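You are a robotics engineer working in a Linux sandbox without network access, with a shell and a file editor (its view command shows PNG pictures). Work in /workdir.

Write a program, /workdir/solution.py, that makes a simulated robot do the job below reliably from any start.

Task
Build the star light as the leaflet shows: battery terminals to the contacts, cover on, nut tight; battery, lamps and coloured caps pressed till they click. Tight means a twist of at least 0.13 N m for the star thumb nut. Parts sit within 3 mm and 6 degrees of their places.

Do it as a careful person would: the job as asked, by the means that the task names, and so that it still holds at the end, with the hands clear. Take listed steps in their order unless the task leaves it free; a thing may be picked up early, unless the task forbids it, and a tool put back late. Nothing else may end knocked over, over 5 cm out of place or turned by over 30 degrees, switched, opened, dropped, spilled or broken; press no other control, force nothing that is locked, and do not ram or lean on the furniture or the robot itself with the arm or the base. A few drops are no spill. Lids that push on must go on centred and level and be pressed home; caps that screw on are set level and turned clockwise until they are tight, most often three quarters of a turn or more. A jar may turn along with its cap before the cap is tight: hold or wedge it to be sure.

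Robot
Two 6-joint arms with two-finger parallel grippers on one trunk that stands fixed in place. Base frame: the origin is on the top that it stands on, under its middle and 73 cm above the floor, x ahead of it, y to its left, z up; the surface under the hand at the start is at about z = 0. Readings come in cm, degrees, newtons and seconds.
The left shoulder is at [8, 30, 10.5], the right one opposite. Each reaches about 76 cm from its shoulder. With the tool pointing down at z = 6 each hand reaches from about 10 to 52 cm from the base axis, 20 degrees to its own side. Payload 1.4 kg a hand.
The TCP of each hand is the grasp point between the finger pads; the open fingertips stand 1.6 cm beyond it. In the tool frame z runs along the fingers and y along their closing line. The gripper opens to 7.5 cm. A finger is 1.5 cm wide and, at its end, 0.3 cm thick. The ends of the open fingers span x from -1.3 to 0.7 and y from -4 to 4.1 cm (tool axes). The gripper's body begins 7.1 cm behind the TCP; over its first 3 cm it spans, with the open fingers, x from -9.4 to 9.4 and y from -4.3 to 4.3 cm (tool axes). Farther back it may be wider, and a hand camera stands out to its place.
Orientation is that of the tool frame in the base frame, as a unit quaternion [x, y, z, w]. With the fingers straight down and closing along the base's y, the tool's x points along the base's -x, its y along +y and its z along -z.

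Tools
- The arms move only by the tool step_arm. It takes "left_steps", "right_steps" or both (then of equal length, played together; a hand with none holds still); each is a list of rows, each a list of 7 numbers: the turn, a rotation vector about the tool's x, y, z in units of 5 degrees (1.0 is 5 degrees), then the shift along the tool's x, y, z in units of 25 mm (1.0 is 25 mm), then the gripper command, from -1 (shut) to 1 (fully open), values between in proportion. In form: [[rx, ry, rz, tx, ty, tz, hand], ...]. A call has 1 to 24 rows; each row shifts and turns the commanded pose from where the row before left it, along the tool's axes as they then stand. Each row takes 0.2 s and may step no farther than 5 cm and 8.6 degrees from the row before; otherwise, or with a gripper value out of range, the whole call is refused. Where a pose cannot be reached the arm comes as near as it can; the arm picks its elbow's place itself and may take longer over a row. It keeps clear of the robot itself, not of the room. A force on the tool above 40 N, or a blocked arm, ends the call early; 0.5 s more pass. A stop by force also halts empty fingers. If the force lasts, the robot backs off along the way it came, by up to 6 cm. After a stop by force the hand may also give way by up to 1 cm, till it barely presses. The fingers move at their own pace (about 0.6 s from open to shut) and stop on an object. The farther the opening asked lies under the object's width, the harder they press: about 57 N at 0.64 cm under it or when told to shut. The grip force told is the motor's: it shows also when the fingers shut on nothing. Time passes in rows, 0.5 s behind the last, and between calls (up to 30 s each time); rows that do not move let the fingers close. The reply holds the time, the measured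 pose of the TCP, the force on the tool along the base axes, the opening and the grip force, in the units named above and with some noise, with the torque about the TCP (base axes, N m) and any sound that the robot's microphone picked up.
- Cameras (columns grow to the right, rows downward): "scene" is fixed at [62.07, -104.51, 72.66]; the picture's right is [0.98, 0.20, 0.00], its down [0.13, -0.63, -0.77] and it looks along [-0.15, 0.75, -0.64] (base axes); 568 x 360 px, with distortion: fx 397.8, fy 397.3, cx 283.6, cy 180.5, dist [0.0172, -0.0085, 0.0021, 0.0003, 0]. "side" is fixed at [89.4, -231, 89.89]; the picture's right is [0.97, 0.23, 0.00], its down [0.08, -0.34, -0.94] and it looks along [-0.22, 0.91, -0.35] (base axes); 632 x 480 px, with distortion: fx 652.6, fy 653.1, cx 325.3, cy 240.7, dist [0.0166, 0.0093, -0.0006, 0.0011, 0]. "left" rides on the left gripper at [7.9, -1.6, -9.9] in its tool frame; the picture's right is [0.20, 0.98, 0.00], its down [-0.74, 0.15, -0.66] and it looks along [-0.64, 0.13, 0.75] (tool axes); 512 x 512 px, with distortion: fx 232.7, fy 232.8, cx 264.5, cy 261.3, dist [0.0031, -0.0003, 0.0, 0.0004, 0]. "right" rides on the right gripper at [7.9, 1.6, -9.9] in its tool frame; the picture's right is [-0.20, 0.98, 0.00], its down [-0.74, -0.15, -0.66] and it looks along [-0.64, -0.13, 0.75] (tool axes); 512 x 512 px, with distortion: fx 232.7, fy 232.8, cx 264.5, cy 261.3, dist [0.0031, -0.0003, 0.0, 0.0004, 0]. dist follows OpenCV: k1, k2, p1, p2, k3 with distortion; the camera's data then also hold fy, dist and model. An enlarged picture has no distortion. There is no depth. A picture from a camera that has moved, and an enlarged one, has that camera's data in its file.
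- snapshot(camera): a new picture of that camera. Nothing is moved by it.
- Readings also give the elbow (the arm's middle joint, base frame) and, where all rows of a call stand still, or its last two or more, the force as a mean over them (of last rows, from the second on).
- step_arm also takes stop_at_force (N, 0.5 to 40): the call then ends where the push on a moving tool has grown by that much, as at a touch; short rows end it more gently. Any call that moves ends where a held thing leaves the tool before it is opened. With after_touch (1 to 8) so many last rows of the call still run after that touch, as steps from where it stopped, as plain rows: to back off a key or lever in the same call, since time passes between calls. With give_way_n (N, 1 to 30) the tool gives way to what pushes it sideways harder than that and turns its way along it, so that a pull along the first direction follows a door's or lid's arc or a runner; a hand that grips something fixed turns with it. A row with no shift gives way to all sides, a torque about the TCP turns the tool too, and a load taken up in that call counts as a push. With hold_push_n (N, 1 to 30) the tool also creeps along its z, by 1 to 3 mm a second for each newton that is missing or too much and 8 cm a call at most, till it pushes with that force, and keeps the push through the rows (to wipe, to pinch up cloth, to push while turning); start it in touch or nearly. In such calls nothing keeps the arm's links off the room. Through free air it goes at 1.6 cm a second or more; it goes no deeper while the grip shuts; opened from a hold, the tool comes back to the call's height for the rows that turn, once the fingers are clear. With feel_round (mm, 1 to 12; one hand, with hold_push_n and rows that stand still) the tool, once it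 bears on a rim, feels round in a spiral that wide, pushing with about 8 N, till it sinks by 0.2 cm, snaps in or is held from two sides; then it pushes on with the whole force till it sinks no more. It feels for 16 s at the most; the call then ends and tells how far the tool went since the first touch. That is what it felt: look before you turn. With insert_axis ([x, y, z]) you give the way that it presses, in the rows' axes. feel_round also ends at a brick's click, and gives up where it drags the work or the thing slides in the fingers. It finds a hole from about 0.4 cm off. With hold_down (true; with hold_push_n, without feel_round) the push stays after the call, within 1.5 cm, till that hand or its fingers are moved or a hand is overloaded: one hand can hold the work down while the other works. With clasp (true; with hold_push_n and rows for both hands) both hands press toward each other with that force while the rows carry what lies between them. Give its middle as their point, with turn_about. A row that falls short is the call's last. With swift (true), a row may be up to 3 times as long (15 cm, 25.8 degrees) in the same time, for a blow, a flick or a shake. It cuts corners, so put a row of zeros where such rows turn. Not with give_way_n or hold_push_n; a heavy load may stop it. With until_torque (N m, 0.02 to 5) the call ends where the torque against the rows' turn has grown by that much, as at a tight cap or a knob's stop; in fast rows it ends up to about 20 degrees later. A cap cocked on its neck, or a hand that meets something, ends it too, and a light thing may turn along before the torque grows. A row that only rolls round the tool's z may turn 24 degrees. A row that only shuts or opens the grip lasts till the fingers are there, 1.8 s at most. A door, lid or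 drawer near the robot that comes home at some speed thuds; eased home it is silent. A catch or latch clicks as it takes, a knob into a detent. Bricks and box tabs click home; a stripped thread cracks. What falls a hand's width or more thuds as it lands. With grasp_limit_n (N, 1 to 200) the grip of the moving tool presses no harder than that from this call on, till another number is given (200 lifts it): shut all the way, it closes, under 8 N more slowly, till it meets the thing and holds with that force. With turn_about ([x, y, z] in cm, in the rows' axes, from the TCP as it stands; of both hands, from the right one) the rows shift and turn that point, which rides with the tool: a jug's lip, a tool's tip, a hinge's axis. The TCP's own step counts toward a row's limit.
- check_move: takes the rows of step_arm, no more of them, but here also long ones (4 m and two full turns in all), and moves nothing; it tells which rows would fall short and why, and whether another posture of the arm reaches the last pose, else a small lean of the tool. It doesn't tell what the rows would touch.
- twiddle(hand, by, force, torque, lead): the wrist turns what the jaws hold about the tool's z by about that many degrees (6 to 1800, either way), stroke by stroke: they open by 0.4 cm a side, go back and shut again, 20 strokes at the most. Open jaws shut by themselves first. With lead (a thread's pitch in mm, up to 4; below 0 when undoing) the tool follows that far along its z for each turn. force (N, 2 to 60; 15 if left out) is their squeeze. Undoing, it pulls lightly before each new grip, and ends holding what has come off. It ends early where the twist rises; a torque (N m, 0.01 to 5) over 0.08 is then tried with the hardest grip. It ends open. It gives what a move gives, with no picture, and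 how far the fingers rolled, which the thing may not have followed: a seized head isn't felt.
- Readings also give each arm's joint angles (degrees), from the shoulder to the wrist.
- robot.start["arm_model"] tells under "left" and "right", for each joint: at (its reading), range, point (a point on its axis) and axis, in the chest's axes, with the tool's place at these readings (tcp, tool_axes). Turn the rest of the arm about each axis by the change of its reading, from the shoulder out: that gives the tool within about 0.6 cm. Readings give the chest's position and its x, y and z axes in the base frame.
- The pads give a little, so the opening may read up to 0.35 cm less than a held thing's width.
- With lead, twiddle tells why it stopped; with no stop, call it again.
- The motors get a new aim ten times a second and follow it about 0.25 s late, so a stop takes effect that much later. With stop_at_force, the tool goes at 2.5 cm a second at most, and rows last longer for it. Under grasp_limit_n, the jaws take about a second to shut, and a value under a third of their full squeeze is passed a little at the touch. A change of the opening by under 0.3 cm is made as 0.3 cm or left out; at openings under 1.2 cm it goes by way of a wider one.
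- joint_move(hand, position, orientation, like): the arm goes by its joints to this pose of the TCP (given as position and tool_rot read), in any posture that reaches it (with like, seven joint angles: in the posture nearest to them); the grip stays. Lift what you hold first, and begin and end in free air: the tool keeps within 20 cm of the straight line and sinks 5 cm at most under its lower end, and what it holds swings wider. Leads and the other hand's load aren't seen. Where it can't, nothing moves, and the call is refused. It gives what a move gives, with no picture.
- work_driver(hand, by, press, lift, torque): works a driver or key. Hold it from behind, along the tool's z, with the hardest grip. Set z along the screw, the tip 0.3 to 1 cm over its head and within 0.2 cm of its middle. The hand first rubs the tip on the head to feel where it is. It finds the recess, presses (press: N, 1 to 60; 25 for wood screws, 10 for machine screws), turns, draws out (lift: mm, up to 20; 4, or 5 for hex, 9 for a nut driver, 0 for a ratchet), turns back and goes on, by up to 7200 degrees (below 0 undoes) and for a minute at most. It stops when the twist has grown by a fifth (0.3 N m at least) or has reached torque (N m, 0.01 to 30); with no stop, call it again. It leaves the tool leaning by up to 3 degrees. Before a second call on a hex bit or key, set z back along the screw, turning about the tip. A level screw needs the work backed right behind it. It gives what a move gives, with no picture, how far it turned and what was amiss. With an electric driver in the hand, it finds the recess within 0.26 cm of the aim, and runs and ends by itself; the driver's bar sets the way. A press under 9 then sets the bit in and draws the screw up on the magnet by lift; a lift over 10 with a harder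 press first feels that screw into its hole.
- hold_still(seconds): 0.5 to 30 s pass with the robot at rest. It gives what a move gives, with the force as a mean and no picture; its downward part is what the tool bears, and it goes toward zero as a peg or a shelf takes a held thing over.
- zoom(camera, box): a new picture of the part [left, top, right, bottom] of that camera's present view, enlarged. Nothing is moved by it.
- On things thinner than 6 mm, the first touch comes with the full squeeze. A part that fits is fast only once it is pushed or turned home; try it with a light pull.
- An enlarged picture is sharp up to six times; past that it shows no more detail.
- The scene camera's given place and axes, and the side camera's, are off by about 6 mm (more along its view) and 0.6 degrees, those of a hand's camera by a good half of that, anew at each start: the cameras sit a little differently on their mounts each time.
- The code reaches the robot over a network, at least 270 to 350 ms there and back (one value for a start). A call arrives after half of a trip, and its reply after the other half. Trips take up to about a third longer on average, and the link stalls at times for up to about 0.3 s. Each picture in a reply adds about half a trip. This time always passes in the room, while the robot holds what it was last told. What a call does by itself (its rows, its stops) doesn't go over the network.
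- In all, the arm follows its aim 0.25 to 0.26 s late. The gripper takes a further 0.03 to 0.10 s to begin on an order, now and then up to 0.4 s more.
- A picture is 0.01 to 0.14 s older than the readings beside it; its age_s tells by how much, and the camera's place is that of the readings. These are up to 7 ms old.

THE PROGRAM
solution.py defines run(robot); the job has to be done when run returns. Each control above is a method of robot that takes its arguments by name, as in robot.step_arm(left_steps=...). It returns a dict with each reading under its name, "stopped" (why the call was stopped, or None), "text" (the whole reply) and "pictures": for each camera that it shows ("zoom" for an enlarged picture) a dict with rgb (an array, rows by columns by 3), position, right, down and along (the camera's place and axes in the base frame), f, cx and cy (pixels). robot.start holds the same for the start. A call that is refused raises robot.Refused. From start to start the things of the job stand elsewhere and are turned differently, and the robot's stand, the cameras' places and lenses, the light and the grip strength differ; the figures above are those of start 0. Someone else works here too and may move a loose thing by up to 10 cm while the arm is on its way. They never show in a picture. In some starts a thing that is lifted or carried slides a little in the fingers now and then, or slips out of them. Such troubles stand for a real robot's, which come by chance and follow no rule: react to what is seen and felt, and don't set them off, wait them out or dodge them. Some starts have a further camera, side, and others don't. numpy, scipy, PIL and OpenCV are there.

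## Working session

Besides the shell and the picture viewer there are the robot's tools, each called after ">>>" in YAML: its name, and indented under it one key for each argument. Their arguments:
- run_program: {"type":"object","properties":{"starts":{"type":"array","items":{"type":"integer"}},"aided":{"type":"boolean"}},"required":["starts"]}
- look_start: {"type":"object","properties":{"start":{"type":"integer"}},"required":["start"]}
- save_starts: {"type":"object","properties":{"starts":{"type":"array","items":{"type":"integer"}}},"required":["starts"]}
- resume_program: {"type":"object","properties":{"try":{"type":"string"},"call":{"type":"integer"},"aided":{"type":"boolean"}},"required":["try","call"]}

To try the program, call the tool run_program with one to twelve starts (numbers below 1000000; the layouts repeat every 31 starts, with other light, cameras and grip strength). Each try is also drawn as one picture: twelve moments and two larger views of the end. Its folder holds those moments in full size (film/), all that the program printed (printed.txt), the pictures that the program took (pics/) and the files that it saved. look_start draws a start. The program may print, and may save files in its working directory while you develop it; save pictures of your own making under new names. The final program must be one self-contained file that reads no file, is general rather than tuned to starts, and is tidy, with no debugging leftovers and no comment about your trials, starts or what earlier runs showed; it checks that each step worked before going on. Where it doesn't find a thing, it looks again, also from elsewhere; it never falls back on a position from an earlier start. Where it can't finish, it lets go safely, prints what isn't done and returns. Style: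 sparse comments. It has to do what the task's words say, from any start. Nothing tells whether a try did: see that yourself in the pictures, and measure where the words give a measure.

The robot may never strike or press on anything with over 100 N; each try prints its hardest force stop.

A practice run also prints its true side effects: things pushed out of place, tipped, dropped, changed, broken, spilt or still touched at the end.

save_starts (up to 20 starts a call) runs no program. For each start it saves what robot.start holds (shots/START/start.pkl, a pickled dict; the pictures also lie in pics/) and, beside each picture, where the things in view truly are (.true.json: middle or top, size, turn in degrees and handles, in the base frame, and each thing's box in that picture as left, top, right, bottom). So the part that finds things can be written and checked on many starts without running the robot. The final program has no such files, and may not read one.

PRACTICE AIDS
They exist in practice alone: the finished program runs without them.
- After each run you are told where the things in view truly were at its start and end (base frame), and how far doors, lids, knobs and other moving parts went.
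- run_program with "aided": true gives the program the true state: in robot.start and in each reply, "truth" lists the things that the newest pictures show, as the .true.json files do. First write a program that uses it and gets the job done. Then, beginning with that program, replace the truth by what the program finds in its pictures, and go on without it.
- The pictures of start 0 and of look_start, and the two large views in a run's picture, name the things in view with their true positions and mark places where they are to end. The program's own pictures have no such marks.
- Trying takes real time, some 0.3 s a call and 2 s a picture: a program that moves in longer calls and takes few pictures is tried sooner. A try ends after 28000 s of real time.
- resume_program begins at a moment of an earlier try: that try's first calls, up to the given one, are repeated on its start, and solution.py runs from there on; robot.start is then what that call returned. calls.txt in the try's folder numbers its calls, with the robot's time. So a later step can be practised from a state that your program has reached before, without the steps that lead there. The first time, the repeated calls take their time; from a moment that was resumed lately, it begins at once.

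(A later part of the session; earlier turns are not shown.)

```bash
cd /workdir && cat src/d_space.py src/e_arm.py src/f_parts.py
```

```text
# -------------------------------------------------------------- free space

CELL, CORNER, CELLS = 0.2, np.array([-70.0, -70.0]), np.array([700, 600])
# Room kept free behind the board for the leaflet and the things that stand beside it.
KEEP_OUT = Body([Solid(np.vstack([box(-5, 45, 19.5, 50, 0, 0.1), box(-5, 45, 29.5, 50, 32, 32.1)]), None, False),
                 Solid(box(-34, -17, 25, 50, 0, 14.5), None, False),
                 Solid(box(-17, -4, 25.5, 50, 0, 9.5), None, False)])
# The robot's mast and the arms' feet, in the base frame.
STAND = Body([Solid(lathe([(4.7, 0), (4.7, 3.6)]), GREY, False),
              Solid(np.vstack([lathe([(3.3, 0), (3.3, 9)]), lathe([(2.5, 45)], (-10, 0))]), BLACK, False)]
             + [Solid(piece + (6, y, 0), BLACK, False) for y in (30, -30)
                for piece in (box(-4, 4, -10.2, 10.2, 0, 1), lathe([(5, 0), (5, 16)]))])


def stamp(heights, body):
    back = inv(body.T)
    for solid in body.solids:
        corners = (apply(body.T, solid.points)[:, :2] - CORNER) / CELL
        low, high = (np.clip(c, 0, CELLS).astype(int) for c in (corners.min(0), corners.max(0) + 2))
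        xs, ys = ((np.arange(low[k], high[k]) * CELL + CORNER[k]).astype(np.float32) for k in (0, 1))
        top, bottom = (np.full((len(xs), len(ys)), v, np.float32) for v in (np.inf, -np.inf))
        for a, b, c, d in (solid.planes @ back).astype(np.float32):
            level = -(a * xs[:, None] + b * ys + d) / (c if abs(c) > 1e-4 else 1e-4)
            top, bottom = (top, np.maximum(bottom, level)) if c < -1e-4 else (np.minimum(top, level), bottom)
        patch = heights[low[0]:high[0], low[1]:high[1]]
        patch[:] = np.where(top >= bottom, np.maximum(patch, top), patch)
    return heights


def lookup(heights, points):
    cells = np.rint((np.nan_to_num(points[..., :2]) - CORNER) / CELL).astype(int)
    return heights[np.clip(cells[..., 0], 0, CELLS[0] - 1), np.clip(cells[..., 1], 0, CELLS[1] - 1)]


def skin(points, spacing):
    """Points spread over the convex hull of some corners, the corners among them."""
    corners = np.asarray(points, float)
    cloud = [corners]
    for a, b, c in corners[ConvexHull(corners).simplices]:
        n = int(max(norm(b - a), norm(c - a), norm(c - b)) / spacing * 2) + 1
        u, v = grid(range(n + 1), range(n + 1)) / n
        cloud.append((a + u[:, None] * (b - a) + v[:, None] * (c - a))[u + v <= 1.001])
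    cloud = np.vstack(cloud)
    first = np.unique(np.rint(cloud / spacing), axis=0, return_index=True)[1]
    return np.vstack([corners, cloud[first[first >= len(corners)]]])


BLADE, ROOT = (skin(piece, spacing) for piece, spacing in zip(finger_points(1, 0), (0.45, 1.4)))
HOUSING = np.vstack([skin(piece, 1.8) for piece in (
    box(-9.5, 0.7, -4.4, 4.4, -9, -6.9), lathe([(3.4, -18), (3.4, -9)], (-4.4, 0), 8),
    apply(pose(rot(Z, 11.5) @ rot(Y, -41), (7.9, 1.6, -9.9)), box(-1.1, 1.1, -1.1, 1.1, -2.1, 0.1)),
    [*box(7, 8, 1, 2, -11, -10), *box(-2, -1, 0.5, 1.5, -16, -14)])])


def on_fingers(T, points, gap):
    """Some points of each finger, for tool poses and openings."""
    half = (np.asarray(gap) / 2)[..., None, None] * T[..., None, :3, 1]
    return np.concatenate([apply(T, points) + half, apply(T, points * (1, -1, 1)) - half], -2)


class Space:
    """A height map of all that stands on the table; the hand has to stay above it."""

    def __init__(self, ground, bodies):
        self.heights, self.layers = ground.copy(), {}
        for body in bodies:
            stamp(self.heights, body)

    def room(self, points, margin):
        """The least height of each set of points over what lies within the margin of them."""
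        size = 2 * int(round(margin / CELL)) + 1
        if size not in self.layers:
            shape = cv2.MORPH_ELLIPSE if size < 20 else cv2.MORPH_RECT
            self.layers[size] = cv2.dilate(self.heights, cv2.getStructuringElement(shape, (size, size)))
        return (points[..., 2] - lookup(self.layers[size], points)).min(-1, initial=np.inf)

    def hand_rooms(self, T, width, opening, margin):
        """The room under the gripper's body and under its fingers, as they close from `opening` over a width."""
        body = np.minimum(self.room(apply(T, HOUSING), margin + 0.8),
                          self.room(on_fingers(T, ROOT, width + opening / 2), margin + 0.6 + opening / 4))
        gaps = {0, opening}
        return body - 0.2, np.min([self.room(on_fingers(T, BLADE, width + gap), margin) for gap in gaps], 0)

    def link_room(self, joints):
        share = np.linspace(0, 1, 6)[:, None]
        forearm = joints[..., :1, :] * (1 - share) + joints[..., 1:2, :] * share
        return self.room(np.concatenate([forearm, joints[..., 2:, :]], -2), 4.4) - 4.5
# --------------------------------------------------------------------- arm

FULL_OPEN = 7.5


class Arm:
    """One arm. Its poses and joint angles are the true ones, in the kit's frame, as far as calibrated."""

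    def __init__(self, robot, side):
        self.robot, self.side, self.reply = robot, side, robot.start
        self.base = np.array([6, 30 if side == "left" else -30, 10.5])
        self.told_mount = inv(self.told) @ camera_pose(robot.start["pictures"][side])
        self.kit, self.mount, self.flex = np.eye(4), self.told_mount, np.zeros((2, 6))
        self.opening, self.heard, self.gain = self.width, "", np.ones(3)

    def reading(self, name):
        return np.array(self.reply[f"{self.side}_{name}"], float)

    @property
    def told(self):
        return pose(Rotation.from_quat(self.reading("tool_rot")).as_matrix(), self.reading("position"))

    @property
    def width(self):
        return float(self.reading("grip_width"))

    @property
    def q(self):
        return self.true_joints(self.told)

    @property
    def T(self):
        return self.tool(self.q)

    def true_joints(self, told):
        return bent(inverse(self.base, told, stretch=True), self.flex)

    def motor_joints(self, q):
        guess = 2 * q - bent(q, self.flex)
        return guess + q - bent(guess, self.flex)

    def tool(self, q):
        return inv(self.kit) @ forward(self.base, q)[0]

    def links(self, q):
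        return apply(inv(self.kit), forward(self.base, q)[1])

    def joints(self, T, stretch=False):
        return inverse(self.base, self.kit @ T, stretch)

    def leeway(self, q):
        return leeway(2 * q - bent(q, self.flex))

    def line(self, A, B):
        return self.joints(blend(A, B, np.linspace(0, 1, int(norm(B[:3, 3] - A[:3, 3]) / 0.5) + 3)), True)

    def raised(self, T, height, up=Z):
        """Postures from a pose upwards, the tool leaning outwards as far as the joints need it."""
        across = rot(Z, self.joints(T, True)[0] - heading(self.kit[:3, 0])) @ Y
        heights = np.linspace(0, height, int(height / 0.5) + 2)
        q = self.joints(pose(rot(across, -np.arange(50.0)) @ T[:3, :3], T[:3, 3] + heights[:, None, None] * up), True)
        slack = np.minimum(self.leeway(q), min(self.leeway(q[0, 0]), 0.5) - 0.05)
        return q[np.arange(len(q)), slack.round(2).argmax(1)]

    def call(self, control, **arguments):
        self.reply = getattr(self.robot, control)(**arguments)
        self.heard += " ".join(str(value) for key, value in self.reply.items() if "sound" in key or "heard" in key)
        return self.reply.get("stopped")

    def send(self, steps, **options):
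        """Plays steps (shift and turn in the tool's axes); returns why they were stopped, if they were."""
        grip = float(np.clip(2 * self.opening / FULL_OPEN - 1, -1, 1))
        rows = [[*map(float, np.r_[step[3:] / 5, step[:3] / 2.5]), grip] for step in np.asarray(steps, float)]
        for first in range(0, len(rows), 24):
            if stopped := self.call("step_arm", **{f"{self.side}_steps": rows[first:first + 24]}, **options):
                return stopped
        return None

    def follow(self, path, speed=4.4, **options):
        """Follows a path of joint angles from where the arm is, easing in and out; speed in cm a row."""
        path = self.motor_joints(np.vstack([self.q, path]))
        poses = forward(self.base, path)[0]
        steps = untwist(inv(poses[:-1]) @ poses[1:])
        time = np.r_[0, np.cumsum(np.maximum(norm(steps[:, :3]) / speed, norm(steps[:, 3:]) / 7.8) + 1e-6)]
        n = int(np.ceil(time[-1] + min(time[-1], 1.7)))
        pace = np.minimum(np.minimum(np.arange(1, n + 1), np.arange(n, 0, -1)) / 2.5, 1)
        marks = np.r_[0, np.cumsum(pace)] / pace.sum() * time[-1]
        poses = forward(self.base, np.array([np.interp(marks, time, a) for a in path.T]).T)[0]
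        return self.send(untwist(inv(poses[:-1]) @ poses[1:]), **options)

    def go(self, T, speed=2.0, **options):
        return self.follow(self.line(self.T, T)[1:], speed, **options)

    def aim(self, T, point, **options):
        """Takes a point of the tool to where it is at the pose T; a turn within the wrist's play is left out."""
        now = self.T
        if norm(untwist(inv(now) @ T)[3:]) < 1.3:
            T = pose(now[:3, :3], apply(T, point) - now[:3, :3] @ point)
        return self.go(T, **options)

    def miss(self, T, point):
        return apply(self.T, point) - apply(T, point)

    def set_opening(self, opening, **options):
        self.opening = opening
        return self.send(np.zeros((1, 6)), **options)

    def view(self, picture):
        view = View(picture, self.gain)
        view.told = view.T @ inv(self.told_mount)
        tool = self.tool(self.true_joints(view.told))
        view.T, view.hand = tool @ self.mount, [Body(hand_solids(self.width), tool)]
        return view

    def snapshot(self):
        return self.view(self.robot.snapshot(camera=self.side)["pictures"][self.side])

    def zoom(self, point, span):
        """An enlarged picture of about `span` cm round a point."""
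        whole = self.robot.start["pictures"][self.side]
        local = apply(inv(self.T @ self.mount), point)
        size, depth = np.array(whole["rgb"].shape[1::-1]), max(local[2], 1.0)
        half = np.clip(whole["f"] * span / depth / 2, size.min() / 12, size.min() / 2)
        middle = np.clip(local[:2] / depth * whole["f"] + (whole["cx"], whole["cy"]), half, size - half)
        corners = [int(c) for c in np.r_[middle - half, middle - half] + np.array([0, 0, 2, 2]) * int(half)]
        return self.view(self.robot.zoom(camera=self.side, box=corners)["pictures"]["zoom"])


class Calibration:
    """Finds the joints' offsets and sag, the camera's mount and the kit's pose from pictures of the kit."""

    SAG = np.array([0, 0.01, 0.011, 0.036, 0.04, 0])
    SPREAD = np.r_[1.5, 1, 1.5, 2.5, 2.5, 2, SAG / 2 + 1e-4, [0.5] * 3, [0.4] * 3, 3, 3, 0.5, 0.6, 0.6, 3]
    NOISE = np.array([0.06] * 3 + [0.13] * 3)

    def __init__(self, arm, kit):
        self.arm, self.sights, self.mat, self.x = arm, [], [], np.zeros(24)
        self.first = arm.kit = pose(rot(Z, heading(kit[:3, 0])), (*kit[:2, 3], 0))

    def add(self, view, others=()):
        """Learns from a picture if it shows enough of the kit, and corrects that picture's pose."""
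        if len(self.sights) < 3:
            sigma, reaches = [1, 1, 1, 3, 3, 3], (60, 40, 24, 12, 6, 4, 3)
        else:
            sigma, reaches = [0.25] * 3 + [0.5] * 3, (12, 6, 4, 3)
        fit = Fit(KIT, [view], list(others), sigma, view.T, reaches)
        if fit.support < 0.45 or fit.count < 120:
            return False
        cover = np.linalg.inv(fit.information + 1e-3 * np.eye(6)) + np.diag(self.NOISE ** 2)
        told = inverse(self.arm.base, view.told, stretch=True)
        self.sights.append((told, inv(fit.T) @ view.T, np.linalg.cholesky(np.linalg.inv(cover))))
        self.x = least_squares(self.errors, self.x, loss="soft_l1", f_scale=2).x
        self.arm.flex, self.arm.mount, self.arm.kit = self.unpack(self.x)
        view.move(inv(fit.T))
        if len(self.sights) <= 6:
            self.mat.extend(mat_colours(view) / self.arm.gain)
            self.arm.gain = MAT / np.median(self.mat, axis=0) if len(self.mat) > 50 else self.arm.gain
        return True

    def unpack(self, x):
        x = x * self.SPREAD
        return (x[:6], self.SAG + x[6:12]), self.arm.told_mount @ twist(x[12:18]), self.first @ twist(x[18:])

    def errors(self, x):
        flex, mount, kit = self.unpack(x)
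        told, seen, weights = (np.array(column) for column in zip(*self.sights))
        errors = untwist(inv(forward(self.arm.base, bent(told, flex))[0] @ mount) @ kit @ seen)
        return np.r_[np.einsum("ni,nij->nj", errors, weights).ravel(), x]
# ------------------------------------------------------------------- parts

class Kind:
    """A sort of part: shape, main colours, and the ways it can lie, each with the turnings-over it then needs."""

    def __init__(self, name, solids, colours, rests, squeeze, is_round=True):
        self.name, self.shape, self.colours, self.is_round = name, Body(solids), colours, is_round
        self.rests, self.squeeze = [(rot(axis, angle), turns) for axis, angle, turns in rests], squeeze
        self.spins = pose(rot(Z, np.arange(0, 360, 10))) if is_round else np.eye(4)[None]
        self.skin = np.vstack([skin(solid.points, 0.5) for solid in solids])
        self.radius = norm(self.shape.points).max()
        self.grips, self.widths, self.grip_costs = np.zeros((0, 4, 4)), np.zeros(0), np.zeros(0)

    def add_grips(self, closings, depths, heights=(None,), cost=0.0):
        """Tool poses, in the part's frame, that close along a direction.

        The pads meet it `depth` beyond the TCP, at a height on its z or else where it is widest.
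        """
        for closing, (i, height), (j, depth) in itertools.product(closings, enumerate(heights), enumerate(depths)):
            extent = self.shape.points @ closing
            touched = [self.shape.points[np.abs(extent - end) < 0.02].mean(0) for end in (extent.min(), extent.max())]
            middle = np.mean(touched, 0) if height is None else height * Z
            angles = np.r_[0:360:15, 130, 140, 220, 230] if cost == 0 else np.r_[0:360:15]
            angles = angles[:1] if self.is_round and abs(closing[2]) > 0.99 else angles
            frame = swing(Y, closing) if closing[1] > -0.99 else rot(Z, 180)
            self.grips = np.vstack([self.grips, pose(frame @ rot(Y, angles), middle) @ shift(z=-depth)])
            self.widths = np.r_[self.widths, np.full(len(angles), np.ptp(extent))]
            self.grip_costs = np.r_[self.grip_costs, np.full(len(angles), cost + 0.4 * i + 0.8 * j)]
        return self

    def lying(self, R, xy, ground):
        """The pose in which the part, turned so, comes to bear on the ground."""
        points = self.skin @ R.T + (*xy, 0)
        return pose(R, (*xy, (lookup(ground, points) - points[:, 2]).max()))


def askew(directions, axes, angle):
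    return [rot(axis, sign * angle) @ d for d in directions for axis in axes for sign in (1, -1)]


LAMP = (Kind("lamp", lamp_solids(), [COLLAR, CREAM], [(Y, 90, 0)], 25)
        .add_grips([Y], [1.15, 1.35], [0.1]).add_grips([Z, -Z], [1.1, 1.3], cost=4)
        .add_grips(askew([Y], [X], 15), [1.15], [0], 4).add_grips(askew([Y], [X], 30), [1.15], [0], 8)
        .add_grips(askew([Z, -Z], [X], 22), [1.15], cost=7))
NUT = (Kind("nut", nut_solids(), [BRASS, (245, 230, 125), (140, 100, 30)], [(Y, 0, 0), (Y, 90, 1)], 25)
       .add_grips([Y], [1.15, 1.4]).add_grips([Z, -Z], [0.8], cost=3).add_grips(askew([Y], [X], 15), [1.4], cost=5))
BATTERY = (Kind("battery", battery_solids(), [NAVY, (100, 145, 190)], [(X, 0, 0), (X, 90, 1), (X, -90, 1)], 35, False)
           .add_grips([Y, -Y], [1.3, 1.6], [0]).add_grips([X, -X, Z, -Z], [1.2], cost=2)
           .add_grips(askew([Y, -Y], [X, Z], 18), [1.3], cost=5))
COVER = (Kind("cover", cover_solids(), [TEAL], [(X, 0, 0)], 25, False)
         .add_grips([Y, -Y], [1.3, 1.8]).add_grips(askew([Y, -Y], [X, Z], 18), [1.3], cost=5)
         .add_grips(askew([Y, -Y], [X], 32), [1.3], cost=8))
CAPS = {name: Kind(f"{name} cap", cap_solids(colour), [colour], [(Y, 90, 0), (Y, 0, 0), (Y, 180, 1)], 20)
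        .add_grips([Y], [0.5, 1.1], [0.1, -0.7, -1.4]).add_grips([Z, -Z], [-0.4], cost=5)
        .add_grips(askew([Y], [X], 15), [0.7], [-0.4], 4).add_grips(askew([Y], [X], 30), [0.5], [-0.4], 8)
        .add_grips(askew([Y], [X], 46) + askew([Y], [X], 60) + askew([Y], [X], 73), [0.7], cost=5)
        for name, colour in CAP_COLOURS.items()}


class Part:
    def __init__(self, kind):
        self.kind, self.body, self.in_hand, self.fitted, self.last_seen = kind, None, None, False, None

    def put(self, T):
        flip = rot(X, 180 * (self.kind is NUT and T[2, 2] < 0))
        self.body, self.last_seen = self.kind.shape.at(T @ pose(flip)), T[:3, 3]


def terrain(ground, xy, radius):
    """The usual height under a disc, and the way downhill if there is a step in it."""
    a = np.arange(40) * 2.4
    around = radius * np.sqrt(np.arange(40) / 39)[:, None] * np.c_[np.cos(a), np.sin(a)]
    heights = lookup(ground, xy + around)
    downhill = unit(np.r_[(heights.mean() - heights) @ around, 0]) if np.ptp(heights) > 0.3 else None
    return float(np.median(heights)), downhill


def rated(fit, kind, views, others):
    agreement = np.mean([likeness(kind.shape.at(fit.T), view, others)[1] for view in views] or 0)
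    fit.kind, fit.merit = kind, (fit.support * agreement) ** 0.5
    return fit


def refit(kind, T, views, others, ground, reaches=(12, 6, 4, 3), spread=0.5, turn=12.0, scale=22):
    """Fits a part that lies on the ground near the pose T."""
    views = [crop for view in views if (crop := view.crop(T[:3, 3], 2 * kind.radius + 5, scale))]
    level = terrain(ground, T[:2, 3], kind.radius)[1] is None
    height, lean = (0.04, 0.7) if level else (0.2, 10.0)
    fit = Fit(kind.shape.at(T), views, others, [spread, spread, height, lean, lean, turn],
              reaches=reaches, slack=0.06, step=4)
    return rated(fit, kind, views, others)


def identify(kind, view, point, others, ground):
    """The best of all ways in which a part may lie where the view shows a point."""
    scale, pixel, fits = 31 / kind.radius ** 0.8, view.project(point), []
    level, downhill = terrain(ground, point[:2], kind.radius + 0.3)
    leans = [np.eye(3)] if downhill is None else rot(np.cross(Z, downhill), np.array([0, 20, 48]))
    for (rest, _), lean in itertools.product(kind.rests, leans):
        for yaw in [0] if kind.is_round and abs(rest[2, 2]) > 0.9 else range(0, 360, 30):
            R = lean @ rot(Z, yaw) @ rest
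            low = level - (kind.skin @ R[2]).min()
            T = kind.lying(R, view.onto(pixel, low)[0, :2], ground)
            T[:3, 3] = view.onto(pixel, min(T[2, 3], low + 0.5))[0]
            fits.append(refit(kind, T, [view], others, ground, (20, 10, 5, 3), 0.25 * kind.radius + 0.2, 15, scale))
    fits.sort(key=lambda fit: -fit.merit)
    return max((refit(kind, fit.T, [view], others, ground, (10, 5, 4, 3), 0.2, 6, 1.5 * scale) for fit in fits[:6]),
               key=lambda fit: fit.merit)


def candidates(view, kinds, others, ground):
    """Patches of the parts' colours that nothing known accounts for: kind and place, likeliest first."""
    coarse = grid(*(np.arange(1.5, n, 4) for n in view.size[::-1])).T[:, ::-1]
    expected = cast([KEEP_OUT] + others + view.hand, view.T[:3, 3], view.rays(coarse))[1]

    def where(*colours):
        mask = np.any([(expected == colour).all(1) for colour in colours], 0).reshape(-1, (view.size[0] + 2) // 4)
        return cv2.resize(mask.astype(np.uint8), tuple(view.size), interpolation=cv2.INTER_NEAREST)

    def grown(mask):
        return cv2.dilate(mask, np.ones((7, 7))).astype(bool)

    smooth = cv2.GaussianBlur(view.rgb, (0, 0), 1)
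    tones, table, found = tone(smooth), where(MAT, WOOD, WHITE) & ~grown(where(GOLD)), []
    as_ground = np.min([misfit(tones, colour, 0.7, 1.2) for colour in (MAT, WOOD, (165, 135, 85), BLACK, WHITE)], 0)
    for kind in kinds:
        off = np.min([misfit(tones, colour, 0.85, 1.3) for colour in kind.colours], 0)
        if kind is LAMP:
            palest = smooth.min(-1)
            pale = cv2.morphologyEx(palest, cv2.MORPH_TOPHAT, np.ones((31, 31)))
            beside_dark = cv2.erode(smooth[..., 0], np.ones((21, 21))) < 175
            mask = (pale > 25) & (palest > 140) & (off < 0.04) & beside_dark & ~grown(where(WHITE, GREY))
            off = 0.1 - pale / 1000
        else:
            mask = off < np.minimum(as_ground, 0.08)
        mask = cv2.morphologyEx(mask.astype(np.uint8) & table, cv2.MORPH_OPEN, np.ones((3, 3)))
        count, labels, stats, middles = cv2.connectedComponentsWithStats(mask)
        for k in range(1, count):
            point = view.onto(middles[k], BOARD_TOP + kind.radius / 2)[0]
            size = np.log(stats[k, cv2.CC_STAT_AREA] / view.scale(point) ** 2 / (1.3 * kind.radius ** 2))
            longest = stats[k, 2:4].max() / view.scale(point)
            if size > -1.8 and longest < 4 * kind.radius and view.scale(point) > 3.5 and lookup(ground, point) < 5:
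                found.append((abs(size) + 30 * off[labels == k].mean() + 3 * (kind is LAMP), kind, point))
    return [entry[1:] for entry in sorted(found, key=lambda entry: entry[0])]
```

```bash
cd /workdir && cat src/g_bench.py src/h_plan.py src/i_find.py src/j_handle.py src/k_fit.py
```

```text
# --------------------------------------------------------- moving and looking

class Trouble(Exception):
    """A step did not go as planned."""


def wrist_turns(azimuth, tilts, sides, rolls):
    """Tool orientations as the wrist makes them: tilted outwards, sideways, and rolled."""
    tilt, side, roll = grid(tilts, sides, rolls)
    return rot(Z, azimuth) @ rot(Y, 180 - tilt) @ rot(X, side) @ rot(Z, roll)


def effort(q, other):
    return (np.abs(q - other) * (1.5, 1.5, 1, 1, 1, 0.8)).max(-1)


class Bench:
    """The working arm and what it knows of the table."""

    def __init__(self, robot):
        self.robot, self.arm = robot, Arm(robot, "right")
        self.parts = [Part(kind) for kind in (BATTERY, COVER, NUT, *[LAMP] * 5, *CAPS.values())]
        self.ground = np.zeros(CELLS, np.float32)
        self.held = self.calibration = self.perches = self.lookouts = self.stand = None

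    def bodies(self, without=None):
        return [part.body for part in self.parts if part.body and part is not without and part is not self.held]

    def scenery(self, without=None):
        return [KIT, self.stand] + self.bodies(without)

    def space(self, without=None):
        return Space(self.ground, self.bodies(without))

    def azimuth(self, point):
        return heading(point - apply(inv(self.arm.kit), self.arm.base))

    def clear(self, q, space, margin):
        """Which of these postures keep the margin, with the load, from all that stands about."""
        arm, good = self.arm, self.arm.leeway(q) > -2.5
        T = arm.tool(q[good])
        rooms = space.hand_rooms(T, max(arm.opening, arm.width), 0, margin)
        free = (np.minimum(*rooms) > margin) & (space.link_room(arm.links(q[good])) > 0)
        if self.held:
            free &= space.room(apply(T @ self.held.in_hand, self.held.kind.skin), margin) > margin
        good[good] = free
        return good

    def route(self, T):
        """Up, across and down, as low as is safe."""
        space, up, down = self.space(), self.arm.raised(self.arm.T, 18), self.arm.raised(T, 18)

        def across(a, b):
            return np.linspace(a, b, int(effort(a, b) / 1.5) + 2)

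        for margin in (1.5, 0.6):
            first = [int(self.clear(path, space, margin).argmax()) for path in (up, down)]
            for extra in (0, 3, 6, 10, 16, 24, 36):
                a, b = up[:first[0] + extra + 1], down[:first[1] + extra + 1]
                if self.clear(middle := across(a[-1], b[-1]), space, margin).all():
                    return np.vstack([a, middle, b[::-1]])
            for via in self.perches[np.argsort(effort(self.perches, up[-1]) + effort(self.perches, down[-1]))[:40]]:
                if self.clear(middle := np.vstack([across(up[-1], via), across(via, down[-1])]), space, margin).all():
                    return np.vstack([up, middle, down[::-1]])
        raise Trouble("no free way")

    def travel(self, T):
        if stopped := self.arm.follow(self.route(T)):
            raise Trouble(f"stopped on the way: {stopped}")

    def viewpoints(self, target, distances, steep=50):
        """Free postures from which the hand's camera has the target above the fingers."""
        arm = self.arm
        R = wrist_turns(self.azimuth(target), range(0, 61, 15), range(-48, 49, 16), range(-105, 106, 30))
        ray = arm.mount[:3, :3] @ unit((0, -0.35, 1))
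        R = R[(R @ ray)[:, 2] < -np.sin(steep * DEG)]
        q = arm.joints(np.vstack([pose(R, target - R @ (arm.mount[:3, 3] + d * ray)) for d in distances]))
        q = q[arm.leeway(q) > 3]
        return q[self.clear(q, self.space(), 3.0)]

    def in_sight(self, q, points):
        """For each posture and point, the pixels to a cm at which the camera sees it, or 0."""
        local = apply(inv(self.arm.tool(q) @ self.arm.mount), points)
        u, v = (local[..., k] / np.maximum(local[..., 2], 1e-3) for k in (0, 1))
        free = (np.abs(u) < 0.95) & (v > -1) & (v < -0.15) & (local[..., 2] > 5)
        return free * self.robot.start["pictures"][self.arm.side]["f"] / np.maximum(norm(local), 1)

    def park_other_arm(self):
        arm = Arm(self.robot, "left")
        lifted = arm.raised(arm.T, 11)
        arm.follow(np.vstack([lifted, np.linspace(lifted[-1], (40, 0, 80, 70, 90, 0), 30)]))

    def first_sight_of_kit(self):
        """The kit's rough pose, from a fixed camera or else from the hand's."""
        arm, fixed = self.arm, [name for name in ("scene", "side") if name in self.robot.start["pictures"]]
        T, support = find_kit(View(self.robot.start["pictures"]["scene"]))
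        if support > 0.45:
            return T
        arm.follow(arm.raised(arm.T, 11))
        for q in ((-65, -10, 85, 75, 90, 0), (-20, -10, 70, 80, 50, 100), (15, 0, 65, 80, 50, 100)):
            arm.follow(np.linspace(arm.q, q, 30))
            for name in fixed + [arm.side]:
                T, support = find_kit(View(self.robot.snapshot(camera=name)["pictures"][name]))
                if support > 0.45:
                    return T
        raise Trouble("the star was not found")

    def lay_ground(self):
        self.ground[:], self.stand = 0, STAND.at(inv(self.arm.kit))
        for body in (KIT, KEEP_OUT, self.stand):
            stamp(self.ground, body)

    def calibrate(self):
        arm = self.arm
        self.calibration = Calibration(arm, self.first_sight_of_kit())
        self.lay_ground()
        choices = self.perches = self.viewpoints(FLOOR * Z, (27, 34), steep=48)
        taken = []
        for _ in range(12):
            novelty = np.min([norm(choices - q) for q in taken], 0) if taken else 0
            q = choices[np.argmax(novelty - 0.6 * effort(choices, arm.q))]
            self.travel(arm.tool(q))
            taken.append(q)
            self.calibration.add(arm.snapshot())
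            if len(self.calibration.sights) >= 6:
                return self.lay_ground()
        raise Trouble("the star was not seen well enough")
# ---------------------------------------------------------------- planning

# Room left beside the part and round the fingers, and what a tight fit costs.
CLEARANCES = ((1.6, 0.6, 0.0), (1.0, 0.4, 1.0), (0.7, 0.2, 3.0), (0.45, 0.0, 7.0))
STAGES = [(-19, -5), (19, -5), (-22, -10), (22, -10), (0, -12), (-25, -3), (26, -3), (-22, 3), (23, 3), (-28, -9),
          (-16, -2), (16, -2), (0, -22), (-8, -21), (8, -21), (16, -21)]


def way_up(T):
    """Upwards, as nearly as the fingers can slide off a part."""
    return unit(Z - T[..., 2:3, 1] * T[..., :3, 1])


def levelled(kind, P):
    """A round part's pose, spun so that its y lies level."""
    return P @ pose(rot(Z, np.arctan2(P[2, 1], P[2, 0]) / DEG)) if kind.is_round and abs(P[2, 2]) < 0.97 else P


class Choice:
    """For each of some grips on a part at the pose P: the best tool pose, its cost and the opening it allows."""

    def __init__(self, arm, space, kind, P, wanted=None, grips=None, widths=None):
        grips, widths = (kind.grips, kind.widths) if grips is None else (grips, widths)
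        T = levelled(kind, P) @ kind.spins @ grips[:, None]
        cost, extra = np.full(T.shape[:2], np.inf), np.zeros(T.shape[:2])
        possible = (T[..., 2, 2] < -0.4) & (np.abs(T[..., 2, 1]) < 0.66)
        at = np.argwhere(possible if wanted is None else possible & wanted[:, None])
        q = arm.joints(T[tuple(at.T)])
        leeway = arm.leeway(q)
        at, q, leeway = (a[leeway > 1.5] for a in (at, q, leeway))
        at, leeway = (a[space.link_room(arm.links(q)) > 0] for a in (at, leeway))
        poses = T[tuple(at.T)]
        base = 6 * np.abs(poses[:, 2, 1]) + 1.5 * (1 + poses[:, 2, 2]) + (np.maximum(18 - leeway, 0) / 9) ** 2
        for opening, margin, price in CLEARANCES[::-1]:
            body_room, finger_room = space.hand_rooms(poses, widths[at[:, 0]], opening, margin)
            free = (body_room > 0.1) & (finger_room > 0.1)
            at, poses, base = at[free], poses[free], base[free]
            cost[tuple(at.T)], extra[tuple(at.T)] = base + price + 3 * np.maximum(0.9 - body_room[free], 0), opening
        best = np.arange(len(grips)), cost.argmin(1)
        self.cost, self.T, self.opening = cost[best], T[best], np.minimum(widths + extra[best], FULL_OPEN)
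# ----------------------------------------------------------- finding parts

SPOTS = np.c_[grid(np.arange(-52, 55, 3), np.arange(-33, 24, 3)).T, np.ones(36 * 19)]
SURE = 0.36


class Finder(Bench):
    """Keeps track of where the loose parts lie."""

    def loose(self):
        return [part for part in self.parts if part.body and not part.fitted and part is not self.held]

    def missing(self):
        return [part for part in self.parts if not part.body and part is not self.held]

    def close_up(self, kind, point):
        return self.arm.zoom(point, 2 * kind.radius + 5)

    def confirm(self, part):
        """Takes a close look at a part where it was last seen; forgets it if it is gone."""
        kind, others = part.kind, self.scenery(part)
        view = self.close_up(kind, part.body.p)
        fits = [refit(kind, part.body.T, [view], others, self.ground, (24, 12, 6, 4, 3), scale=55 / kind.radius ** 0.7),
                identify(kind, view, part.body.p, others, self.ground)]
        fit = refit(kind, max(fits, key=lambda fit: fit.merit).T, [view], others, self.ground, (6, 4, 3), 0.15, 4,
                    60 / kind.radius ** 0.6)
        log('confirm', kind.name, [round(f.merit, 2) for f in fits], round(fit.merit, 2), untwist(inv(part.body.T) @ fit.T), fit.T[:3, 3], fit.T[2, :3]); dump(view, 'confirm', [kind.shape.at(fit.T)], others)  #DBG
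        part.body = None
        if fit.merit > SURE:
            part.put(fit.T)
        return part.body is not None

    def examine(self, view, focus=None):
        """Checks the known parts against a picture, and looks closely at what may be a missing or moved one."""
        seen = []
        for part in self.loose():
            others = self.scenery(part)
            if view.scale(part.body.p) > 5.5 and likeness(part.body, view, others)[0] > 0.75:
                fit = refit(part.kind, part.body.T, [view], others, self.ground, (10, 5, 3), 0.3, 8, 14)
                if fit.merit > SURE and norm(fit.T[:3, 3] - part.body.p) < 0.7 or self.confirm(part):
                    seen.append(part)
        found, tried = candidates(view, {part.kind for part in self.parts}, self.scenery(), self.ground), []
        for kind, point in found:
            wanted = any(part.kind is kind for part in self.missing()) or focus is not None and norm(point - focus) < 9
            known = any(norm((point - part.body.p)[:2]) < part.kind.radius for part in self.parts if part.body)
            if not wanted or known or any(norm(point - other) < 1 for other in tried):
                continue
            if identify(kind, view, point, self.scenery(), self.ground).merit < 0.25:
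                continue
            tried.append(point)
            close = self.close_up(kind, point)
            fit = max((identify(rival, close, place, self.scenery(), self.ground) for rival, place in found
                       if norm(place - point) < 2.5), key=lambda fit: fit.merit)
            unseen = [part for part in self.missing() + self.loose() if part.kind is fit.kind and part not in seen]
            log('cand', kind.name, point, fit.kind.name, round(fit.merit, 2), len(unseen))  #DBG
            if unseen and fit.merit > SURE + 0.05 * (fit.kind is not LAMP):
                part = min(unseen, key=lambda part: norm(part.body.p - point) if part.body else 0)
                if not part.body or fit.merit > 0.55:
                    part.put(fit.T)
                    seen.append(part)
                    dump(close, 'found', [part.body], self.scenery(part))  #DBG

    def survey(self, enough, looks=16):
        """Looks round, from ever new places, until `enough` holds."""
        arm, times = self.arm, np.zeros(len(SPOTS))
        if self.lookouts is None:
            targets = [np.array([x, y, 1]) for x in (-34, -22, 0, 22, 36) for y in (-16, -4, 8, 16)]
            self.lookouts = np.vstack([self.viewpoints(target, (22, 27, 33), 42) for target in targets])
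        choices = self.lookouts[::len(self.lookouts) // 1500 + 1]
        sight = np.clip((self.in_sight(choices, SPOTS) - 5) / 2, 0, 1)
        steep = unit(apply(arm.tool(choices), arm.mount[:3, 3])[:, None] - SPOTS)[..., 2]
        sight *= np.clip((steep - 0.45) / 0.35, 0, 1)
        for _ in range(looks):
            if enough():
                return
            worth = sum(self.whereabouts(part) for part in self.missing()) * 0.25 ** times
            k = np.argmax(sight @ worth / (150 + effort(choices, arm.q)))
            self.travel(arm.tool(choices[k]))
            view = arm.snapshot()
            self.calibration.add(view, self.bodies())
            log('survey', choices[k], [p.kind.name for p in self.missing()])  #DBG
            self.examine(view)
            times += sight[k]
            sight[effort(choices, choices[k]) < 20] = 0

    @staticmethod
    def whereabouts(part):
        """How likely a missing part is to lie at each spot."""
        if part.last_seen is not None:
            weight = 1 / (1 + (norm((SPOTS - part.last_seen)[:, :2]) / 9) ** 4)
        else:
            off_mat = norm(np.maximum(np.abs(SPOTS[:, :2] - (0, 1)) - (34, 16), 0))
            weight = np.where(np.abs(SPOTS[:, 0]) > 15, 1, 0.15) / (1 + (off_mat / 8) ** 3)
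        return weight / weight.sum()
# ---------------------------------------------------------- handling parts

class Handler(Finder):
    """Takes parts up, turns them over and sets them down."""

    def final_grips(self, kind):
        """The grips in which a part can be fitted."""
        down = kind.grips[:, 2, 2]
        return (kind.grip_costs < 1.9) & (down < (-0.999 if kind in (BATTERY, COVER, NUT) else -0.5))

    def cost_to_fit(self, kind, goals, space):
        return np.min([Choice(self.arm, space, kind, goal, self.final_grips(kind)).cost for goal in goals], 0)

    def stages(self, part, space):
        """Free places to set a part down on, the roomiest first."""
        spots = np.array(STAGES, float)
        level = lookup(self.ground, spots)
        room = [sum(space.room(np.r_[spot, z][None], radius) > -0.2 for radius in (2.6, 3.6, 5, 7))
                for spot, z in zip(spots, level)]
        way = norm(spots - part.last_seen[:2])
        order = np.argsort(way / 20 + np.arange(len(spots)) / 10 + (level < 0.5) - room)
        return [spots[k] for k in order if room[k] >= 2]

    def plan(self, part, goals):
        """The cost, tool pose and opening of the best grip, and whether the part can be fitted from it."""
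        arm, kind, space = self.arm, part.kind, self.space(part)
        here = Choice(arm, space, kind, part.body.T)
        direct = self.cost_to_fit(kind, goals, space)
        detour = np.full(len(direct), np.inf)
        if (here.cost + kind.grip_costs + direct).min() > 5:
            bare, wanted = Space(self.ground, []), np.isfinite(here.cost)
            for (rest, turns), yaw in itertools.product(kind.rests, (0, 120, 240)):
                P = kind.lying(rot(Z, yaw) @ rest, STAGES[-1], self.ground)
                detour = np.minimum(detour, 6 + 12 * turns + np.minimum(Choice(arm, bare, kind, P, wanted).cost, 10) / 2)
        total = here.cost + kind.grip_costs + np.minimum(direct, detour)
        k = np.argmin(total + np.nan_to_num(effort(arm.joints(here.T), arm.q)) / 50)
        return total[k], here.T[k], here.opening[k], kind.widths[k], direct[k] <= detour[k]

    def above(self, T, height):
        return self.arm.tool(self.arm.raised(T, height, way_up(T))[-1])

    def lower(self, T, point, heights=(2.2, 1.1, 0.5), within=0.07):
        """Comes down on a pose in steps, each of which corrects what the soft joints left."""
        arm, up = self.arm, way_up(T)
        for height in heights:
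            if arm.aim(self.above(T, height), point, stop_at_force=15):
                return False
            log('  lower', height, arm.miss(T, point), untwist(inv(T) @ arm.T)[3:], arm.reading('ft_force'))  #DBG
        for _ in range(3):
            if norm(np.cross(arm.miss(T, point), up)) < within:
                break
            arm.aim(self.above(T, heights[-1]), point, stop_at_force=15)
            log('  lower+', arm.miss(T, point), untwist(inv(T) @ arm.T)[3:])  #DBG
        return True

    def lift(self, height):
        T = self.arm.T
        return self.arm.follow(self.arm.raised(T, height, way_up(T)), 2)

    def pick(self, part, goals):
        """Takes a part up; tells whether it can be fitted in this grip."""
        arm, kind = self.arm, part.kind
        cost, T, opening, width, direct = self.plan(part, goals)
        for _ in range(4):
            if not np.isfinite(cost):
                raise Trouble(f"no grip on the {kind.name}")
            arm.opening = min(opening + 1.5, FULL_OPEN)
            self.travel(self.above(T, max(6.8 - T[2, 3] - 1.6 * T[2, 2], 4)))
            self.examine(arm.snapshot(), part.body.p)
            if not part.body or not self.confirm(part):
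                raise Trouble(f"the {kind.name} has moved")
            before = T
            cost, T, opening, width, direct = self.plan(part, goals)
            change = untwist(inv(before) @ T)
            log('plan', kind.name, round(cost, 1), 'open', opening, 'width', width, direct, 'tool z', T[:3, 2], 'y', T[:3, 1], change)  #DBG
            if np.isfinite(cost) and norm(change[:3]) < 1.5 and norm(change[3:]) < 20:
                break
        else:
            raise Trouble(f"no settled grip on the {kind.name}")
        arm.opening, pads = opening, np.array([0, 0, 1.1])
        if not self.lower(T, pads) or arm.aim(T, pads, stop_at_force=15) and arm.miss(T, pads)[2] > 0.3:
            raise Trouble(f"the fingers met something above the {kind.name}")
        log('  at grip', arm.miss(T, pads), untwist(inv(T) @ arm.T)[3:], arm.reading('ft_force'))  #DBG
        H = inv(arm.T) @ part.body.T
        H[1, 3] = (inv(T) @ part.body.T)[1, 3]
        arm.set_opening(0, grasp_limit_n=kind.squeeze)
        log('  closed', arm.width, width, arm.reading('grasp_force'), arm.miss(T, pads))  #DBG
        if not 1.0 < arm.width < width + 0.5:
            raise Trouble(f"the {kind.name} was not gripped")
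        self.held, part.in_hand, part.body = part, H, None
        self.lift(4)
        self.look_in_hand()
        return direct

    def look_in_hand(self):
        """Measures how the held part sits in the fingers."""
        arm, part = self.arm, self.held
        kind, others = part.kind, self.scenery()
        if arm.width < 0.9:
            raise Trouble(f"the {kind.name} slipped out")
        view = self.close_up(kind, apply(arm.T, part.in_hand[:3, 3]))
        tool = view.hand[0].T
        pads = tool @ shift(z=1)

        def fitted(T, reaches, spread, turn, scale):
            crop = view.crop(T[:3, 3], 2 * kind.radius + 4, scale / kind.radius ** 0.7)
            sigma = [spread, 0.1, spread, turn / 2, turn, turn / 2]
            return rated(Fit(kind.shape.at(T), [crop], others, sigma, pads, reaches, step=4), kind, [crop], others)

        start = tool @ part.in_hand
        fit = fitted(start, (20, 10, 6, 4, 3), 0.2, 6, 45)
        if fit.merit < 0.6:
            turns = [pads @ pose(rot(axis, angle)) @ inv(pads) @ start for axis in (X, Y, Z) for angle in (-25, 25)]
            fit = max([fit] + [fitted(T, (24, 12, 6, 4, 3), 0.5, 15, 35) for T in [start] + turns],
                      key=lambda fit: fit.merit)
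            fit = fitted(fit.T, (6, 4, 3), 0.15, 4, 55)
        log('in hand', kind.name, round(fit.merit, 2), round(fit.support, 2), untwist(inv(tool) @ fit.T @ inv(part.in_hand)), 'at', (inv(tool) @ fit.T)[:3, 3], arm.width); dump(view, 'hand', [kind.shape.at(fit.T)], others)  #DBG
        if fit.merit > 0.3:
            part.in_hand = inv(tool) @ fit.T
        return fit.merit > 0.3

    def holding_at(self, P, space):
        part = self.held
        return Choice(self.arm, space, part.kind, P, grips=inv(part.in_hand)[None], widths=np.array([self.arm.width]))

    def set_down(self, goals):
        """Lays the held part where the next grip on it is a good one."""
        arm, part, space = self.arm, self.held, self.space()
        kind, options = part.kind, []
        onward = self.cost_to_fit(kind, goals, space) + kind.grip_costs
        for rank, spot in enumerate(self.stages(part, space)[:6]):
            for rest, turns in kind.rests:
                for yaw in [0] if kind.is_round and abs(rest[2, 2]) > 0.9 else range(0, 360, 20):
                    P = shift(z=0.1) @ kind.lying(rot(Z, yaw) @ rest, spot, self.ground)
                    here = self.holding_at(P, space)
                    if np.isfinite(here.cost[0]):
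                        after = (Choice(arm, space, kind, P, np.isfinite(onward)).cost + onward).min()
                        options.append((here.cost[0] + min(after, 15) + 12 * turns + rank / 2, P, here))
            if options and min(option[0] for option in options) < 7 + rank:
                break
        if not options:
            raise Trouble(f"no place to set the {kind.name} down")
        cost, P, here = min(options, key=lambda option: option[0])
        log('set down', kind.name, round(cost, 1), P[:3, 3], P[2, :3], here.T[0][:3, 2])  #DBG
        self.travel(self.above(here.T[0], 2.5))
        self.lower(here.T[0], part.in_hand[:3, 3], (1.0,), 0.5)
        arm.aim(here.T[0], part.in_hand[:3, 3], stop_at_force=10)
        self.let_go(here.opening[0])
        part.put(shift(z=-0.1) @ P)

    def let_go(self, opening):
        self.arm.set_opening(min(opening, FULL_OPEN))
        self.held = None
        self.lift(4.5)
# ------------------------------------------------------------ fitting parts

class Fitter(Handler):
    """Brings parts to their places on the star."""

    def sight(self, goal):
        """Where a place on the star lies, as seen from here."""
        arm, point = self.arm, goal[:3, 3]
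        others = self.bodies() + ([self.held.kind.shape.at(arm.T @ self.held.in_hand)] if self.held else [])
        views = [arm.snapshot(), arm.zoom(point, 9)]
        views[1] = views[1].crop(point, 12, 35)
        fit = Fit(KIT, views, others, [0.15, 0.15, 0.1, 0.4, 0.4, 0.4], pose(p=point), (10, 5, 4, 3), step=4)
        log('sight', round(fit.support, 2), fit.count, fit.move); dump(views[1], 'sight', [KIT.at(fit.T)], others)  #DBG
        return fit.T @ goal if fit.support > 0.35 else goal

    def bring(self, goal, height):
        """Holds the part a little above its place; returns the tool's pose with the part in place, and the opening."""
        arm, part = self.arm, self.held
        for _ in range(3):
            choice = self.holding_at(goal, self.space())
            if not np.isfinite(choice.cost[0]):
                return None, None
            T, before = choice.T[0], part.in_hand
            self.travel(self.above(T, height + 0.8))
            arm.aim(self.above(T, height), before[:3, 3])
            if not self.look_in_hand():
                return None, None
            if norm(untwist(inv(before) @ part.in_hand)[:3]) < 0.5 and angle_between(before[:3, 2], part.in_hand[:3, 2]) < 6:
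                break
        P = self.sight(goal) @ inv(goal) @ T @ before
        if part.kind.is_round:
            held = T[:3, :3] @ part.in_hand[:3, :3]
            P = pose(swing(held[:, 2], P[:3, 2]) @ held, P[:3, 3])
        return P @ inv(part.in_hand), choice.opening[0]
```

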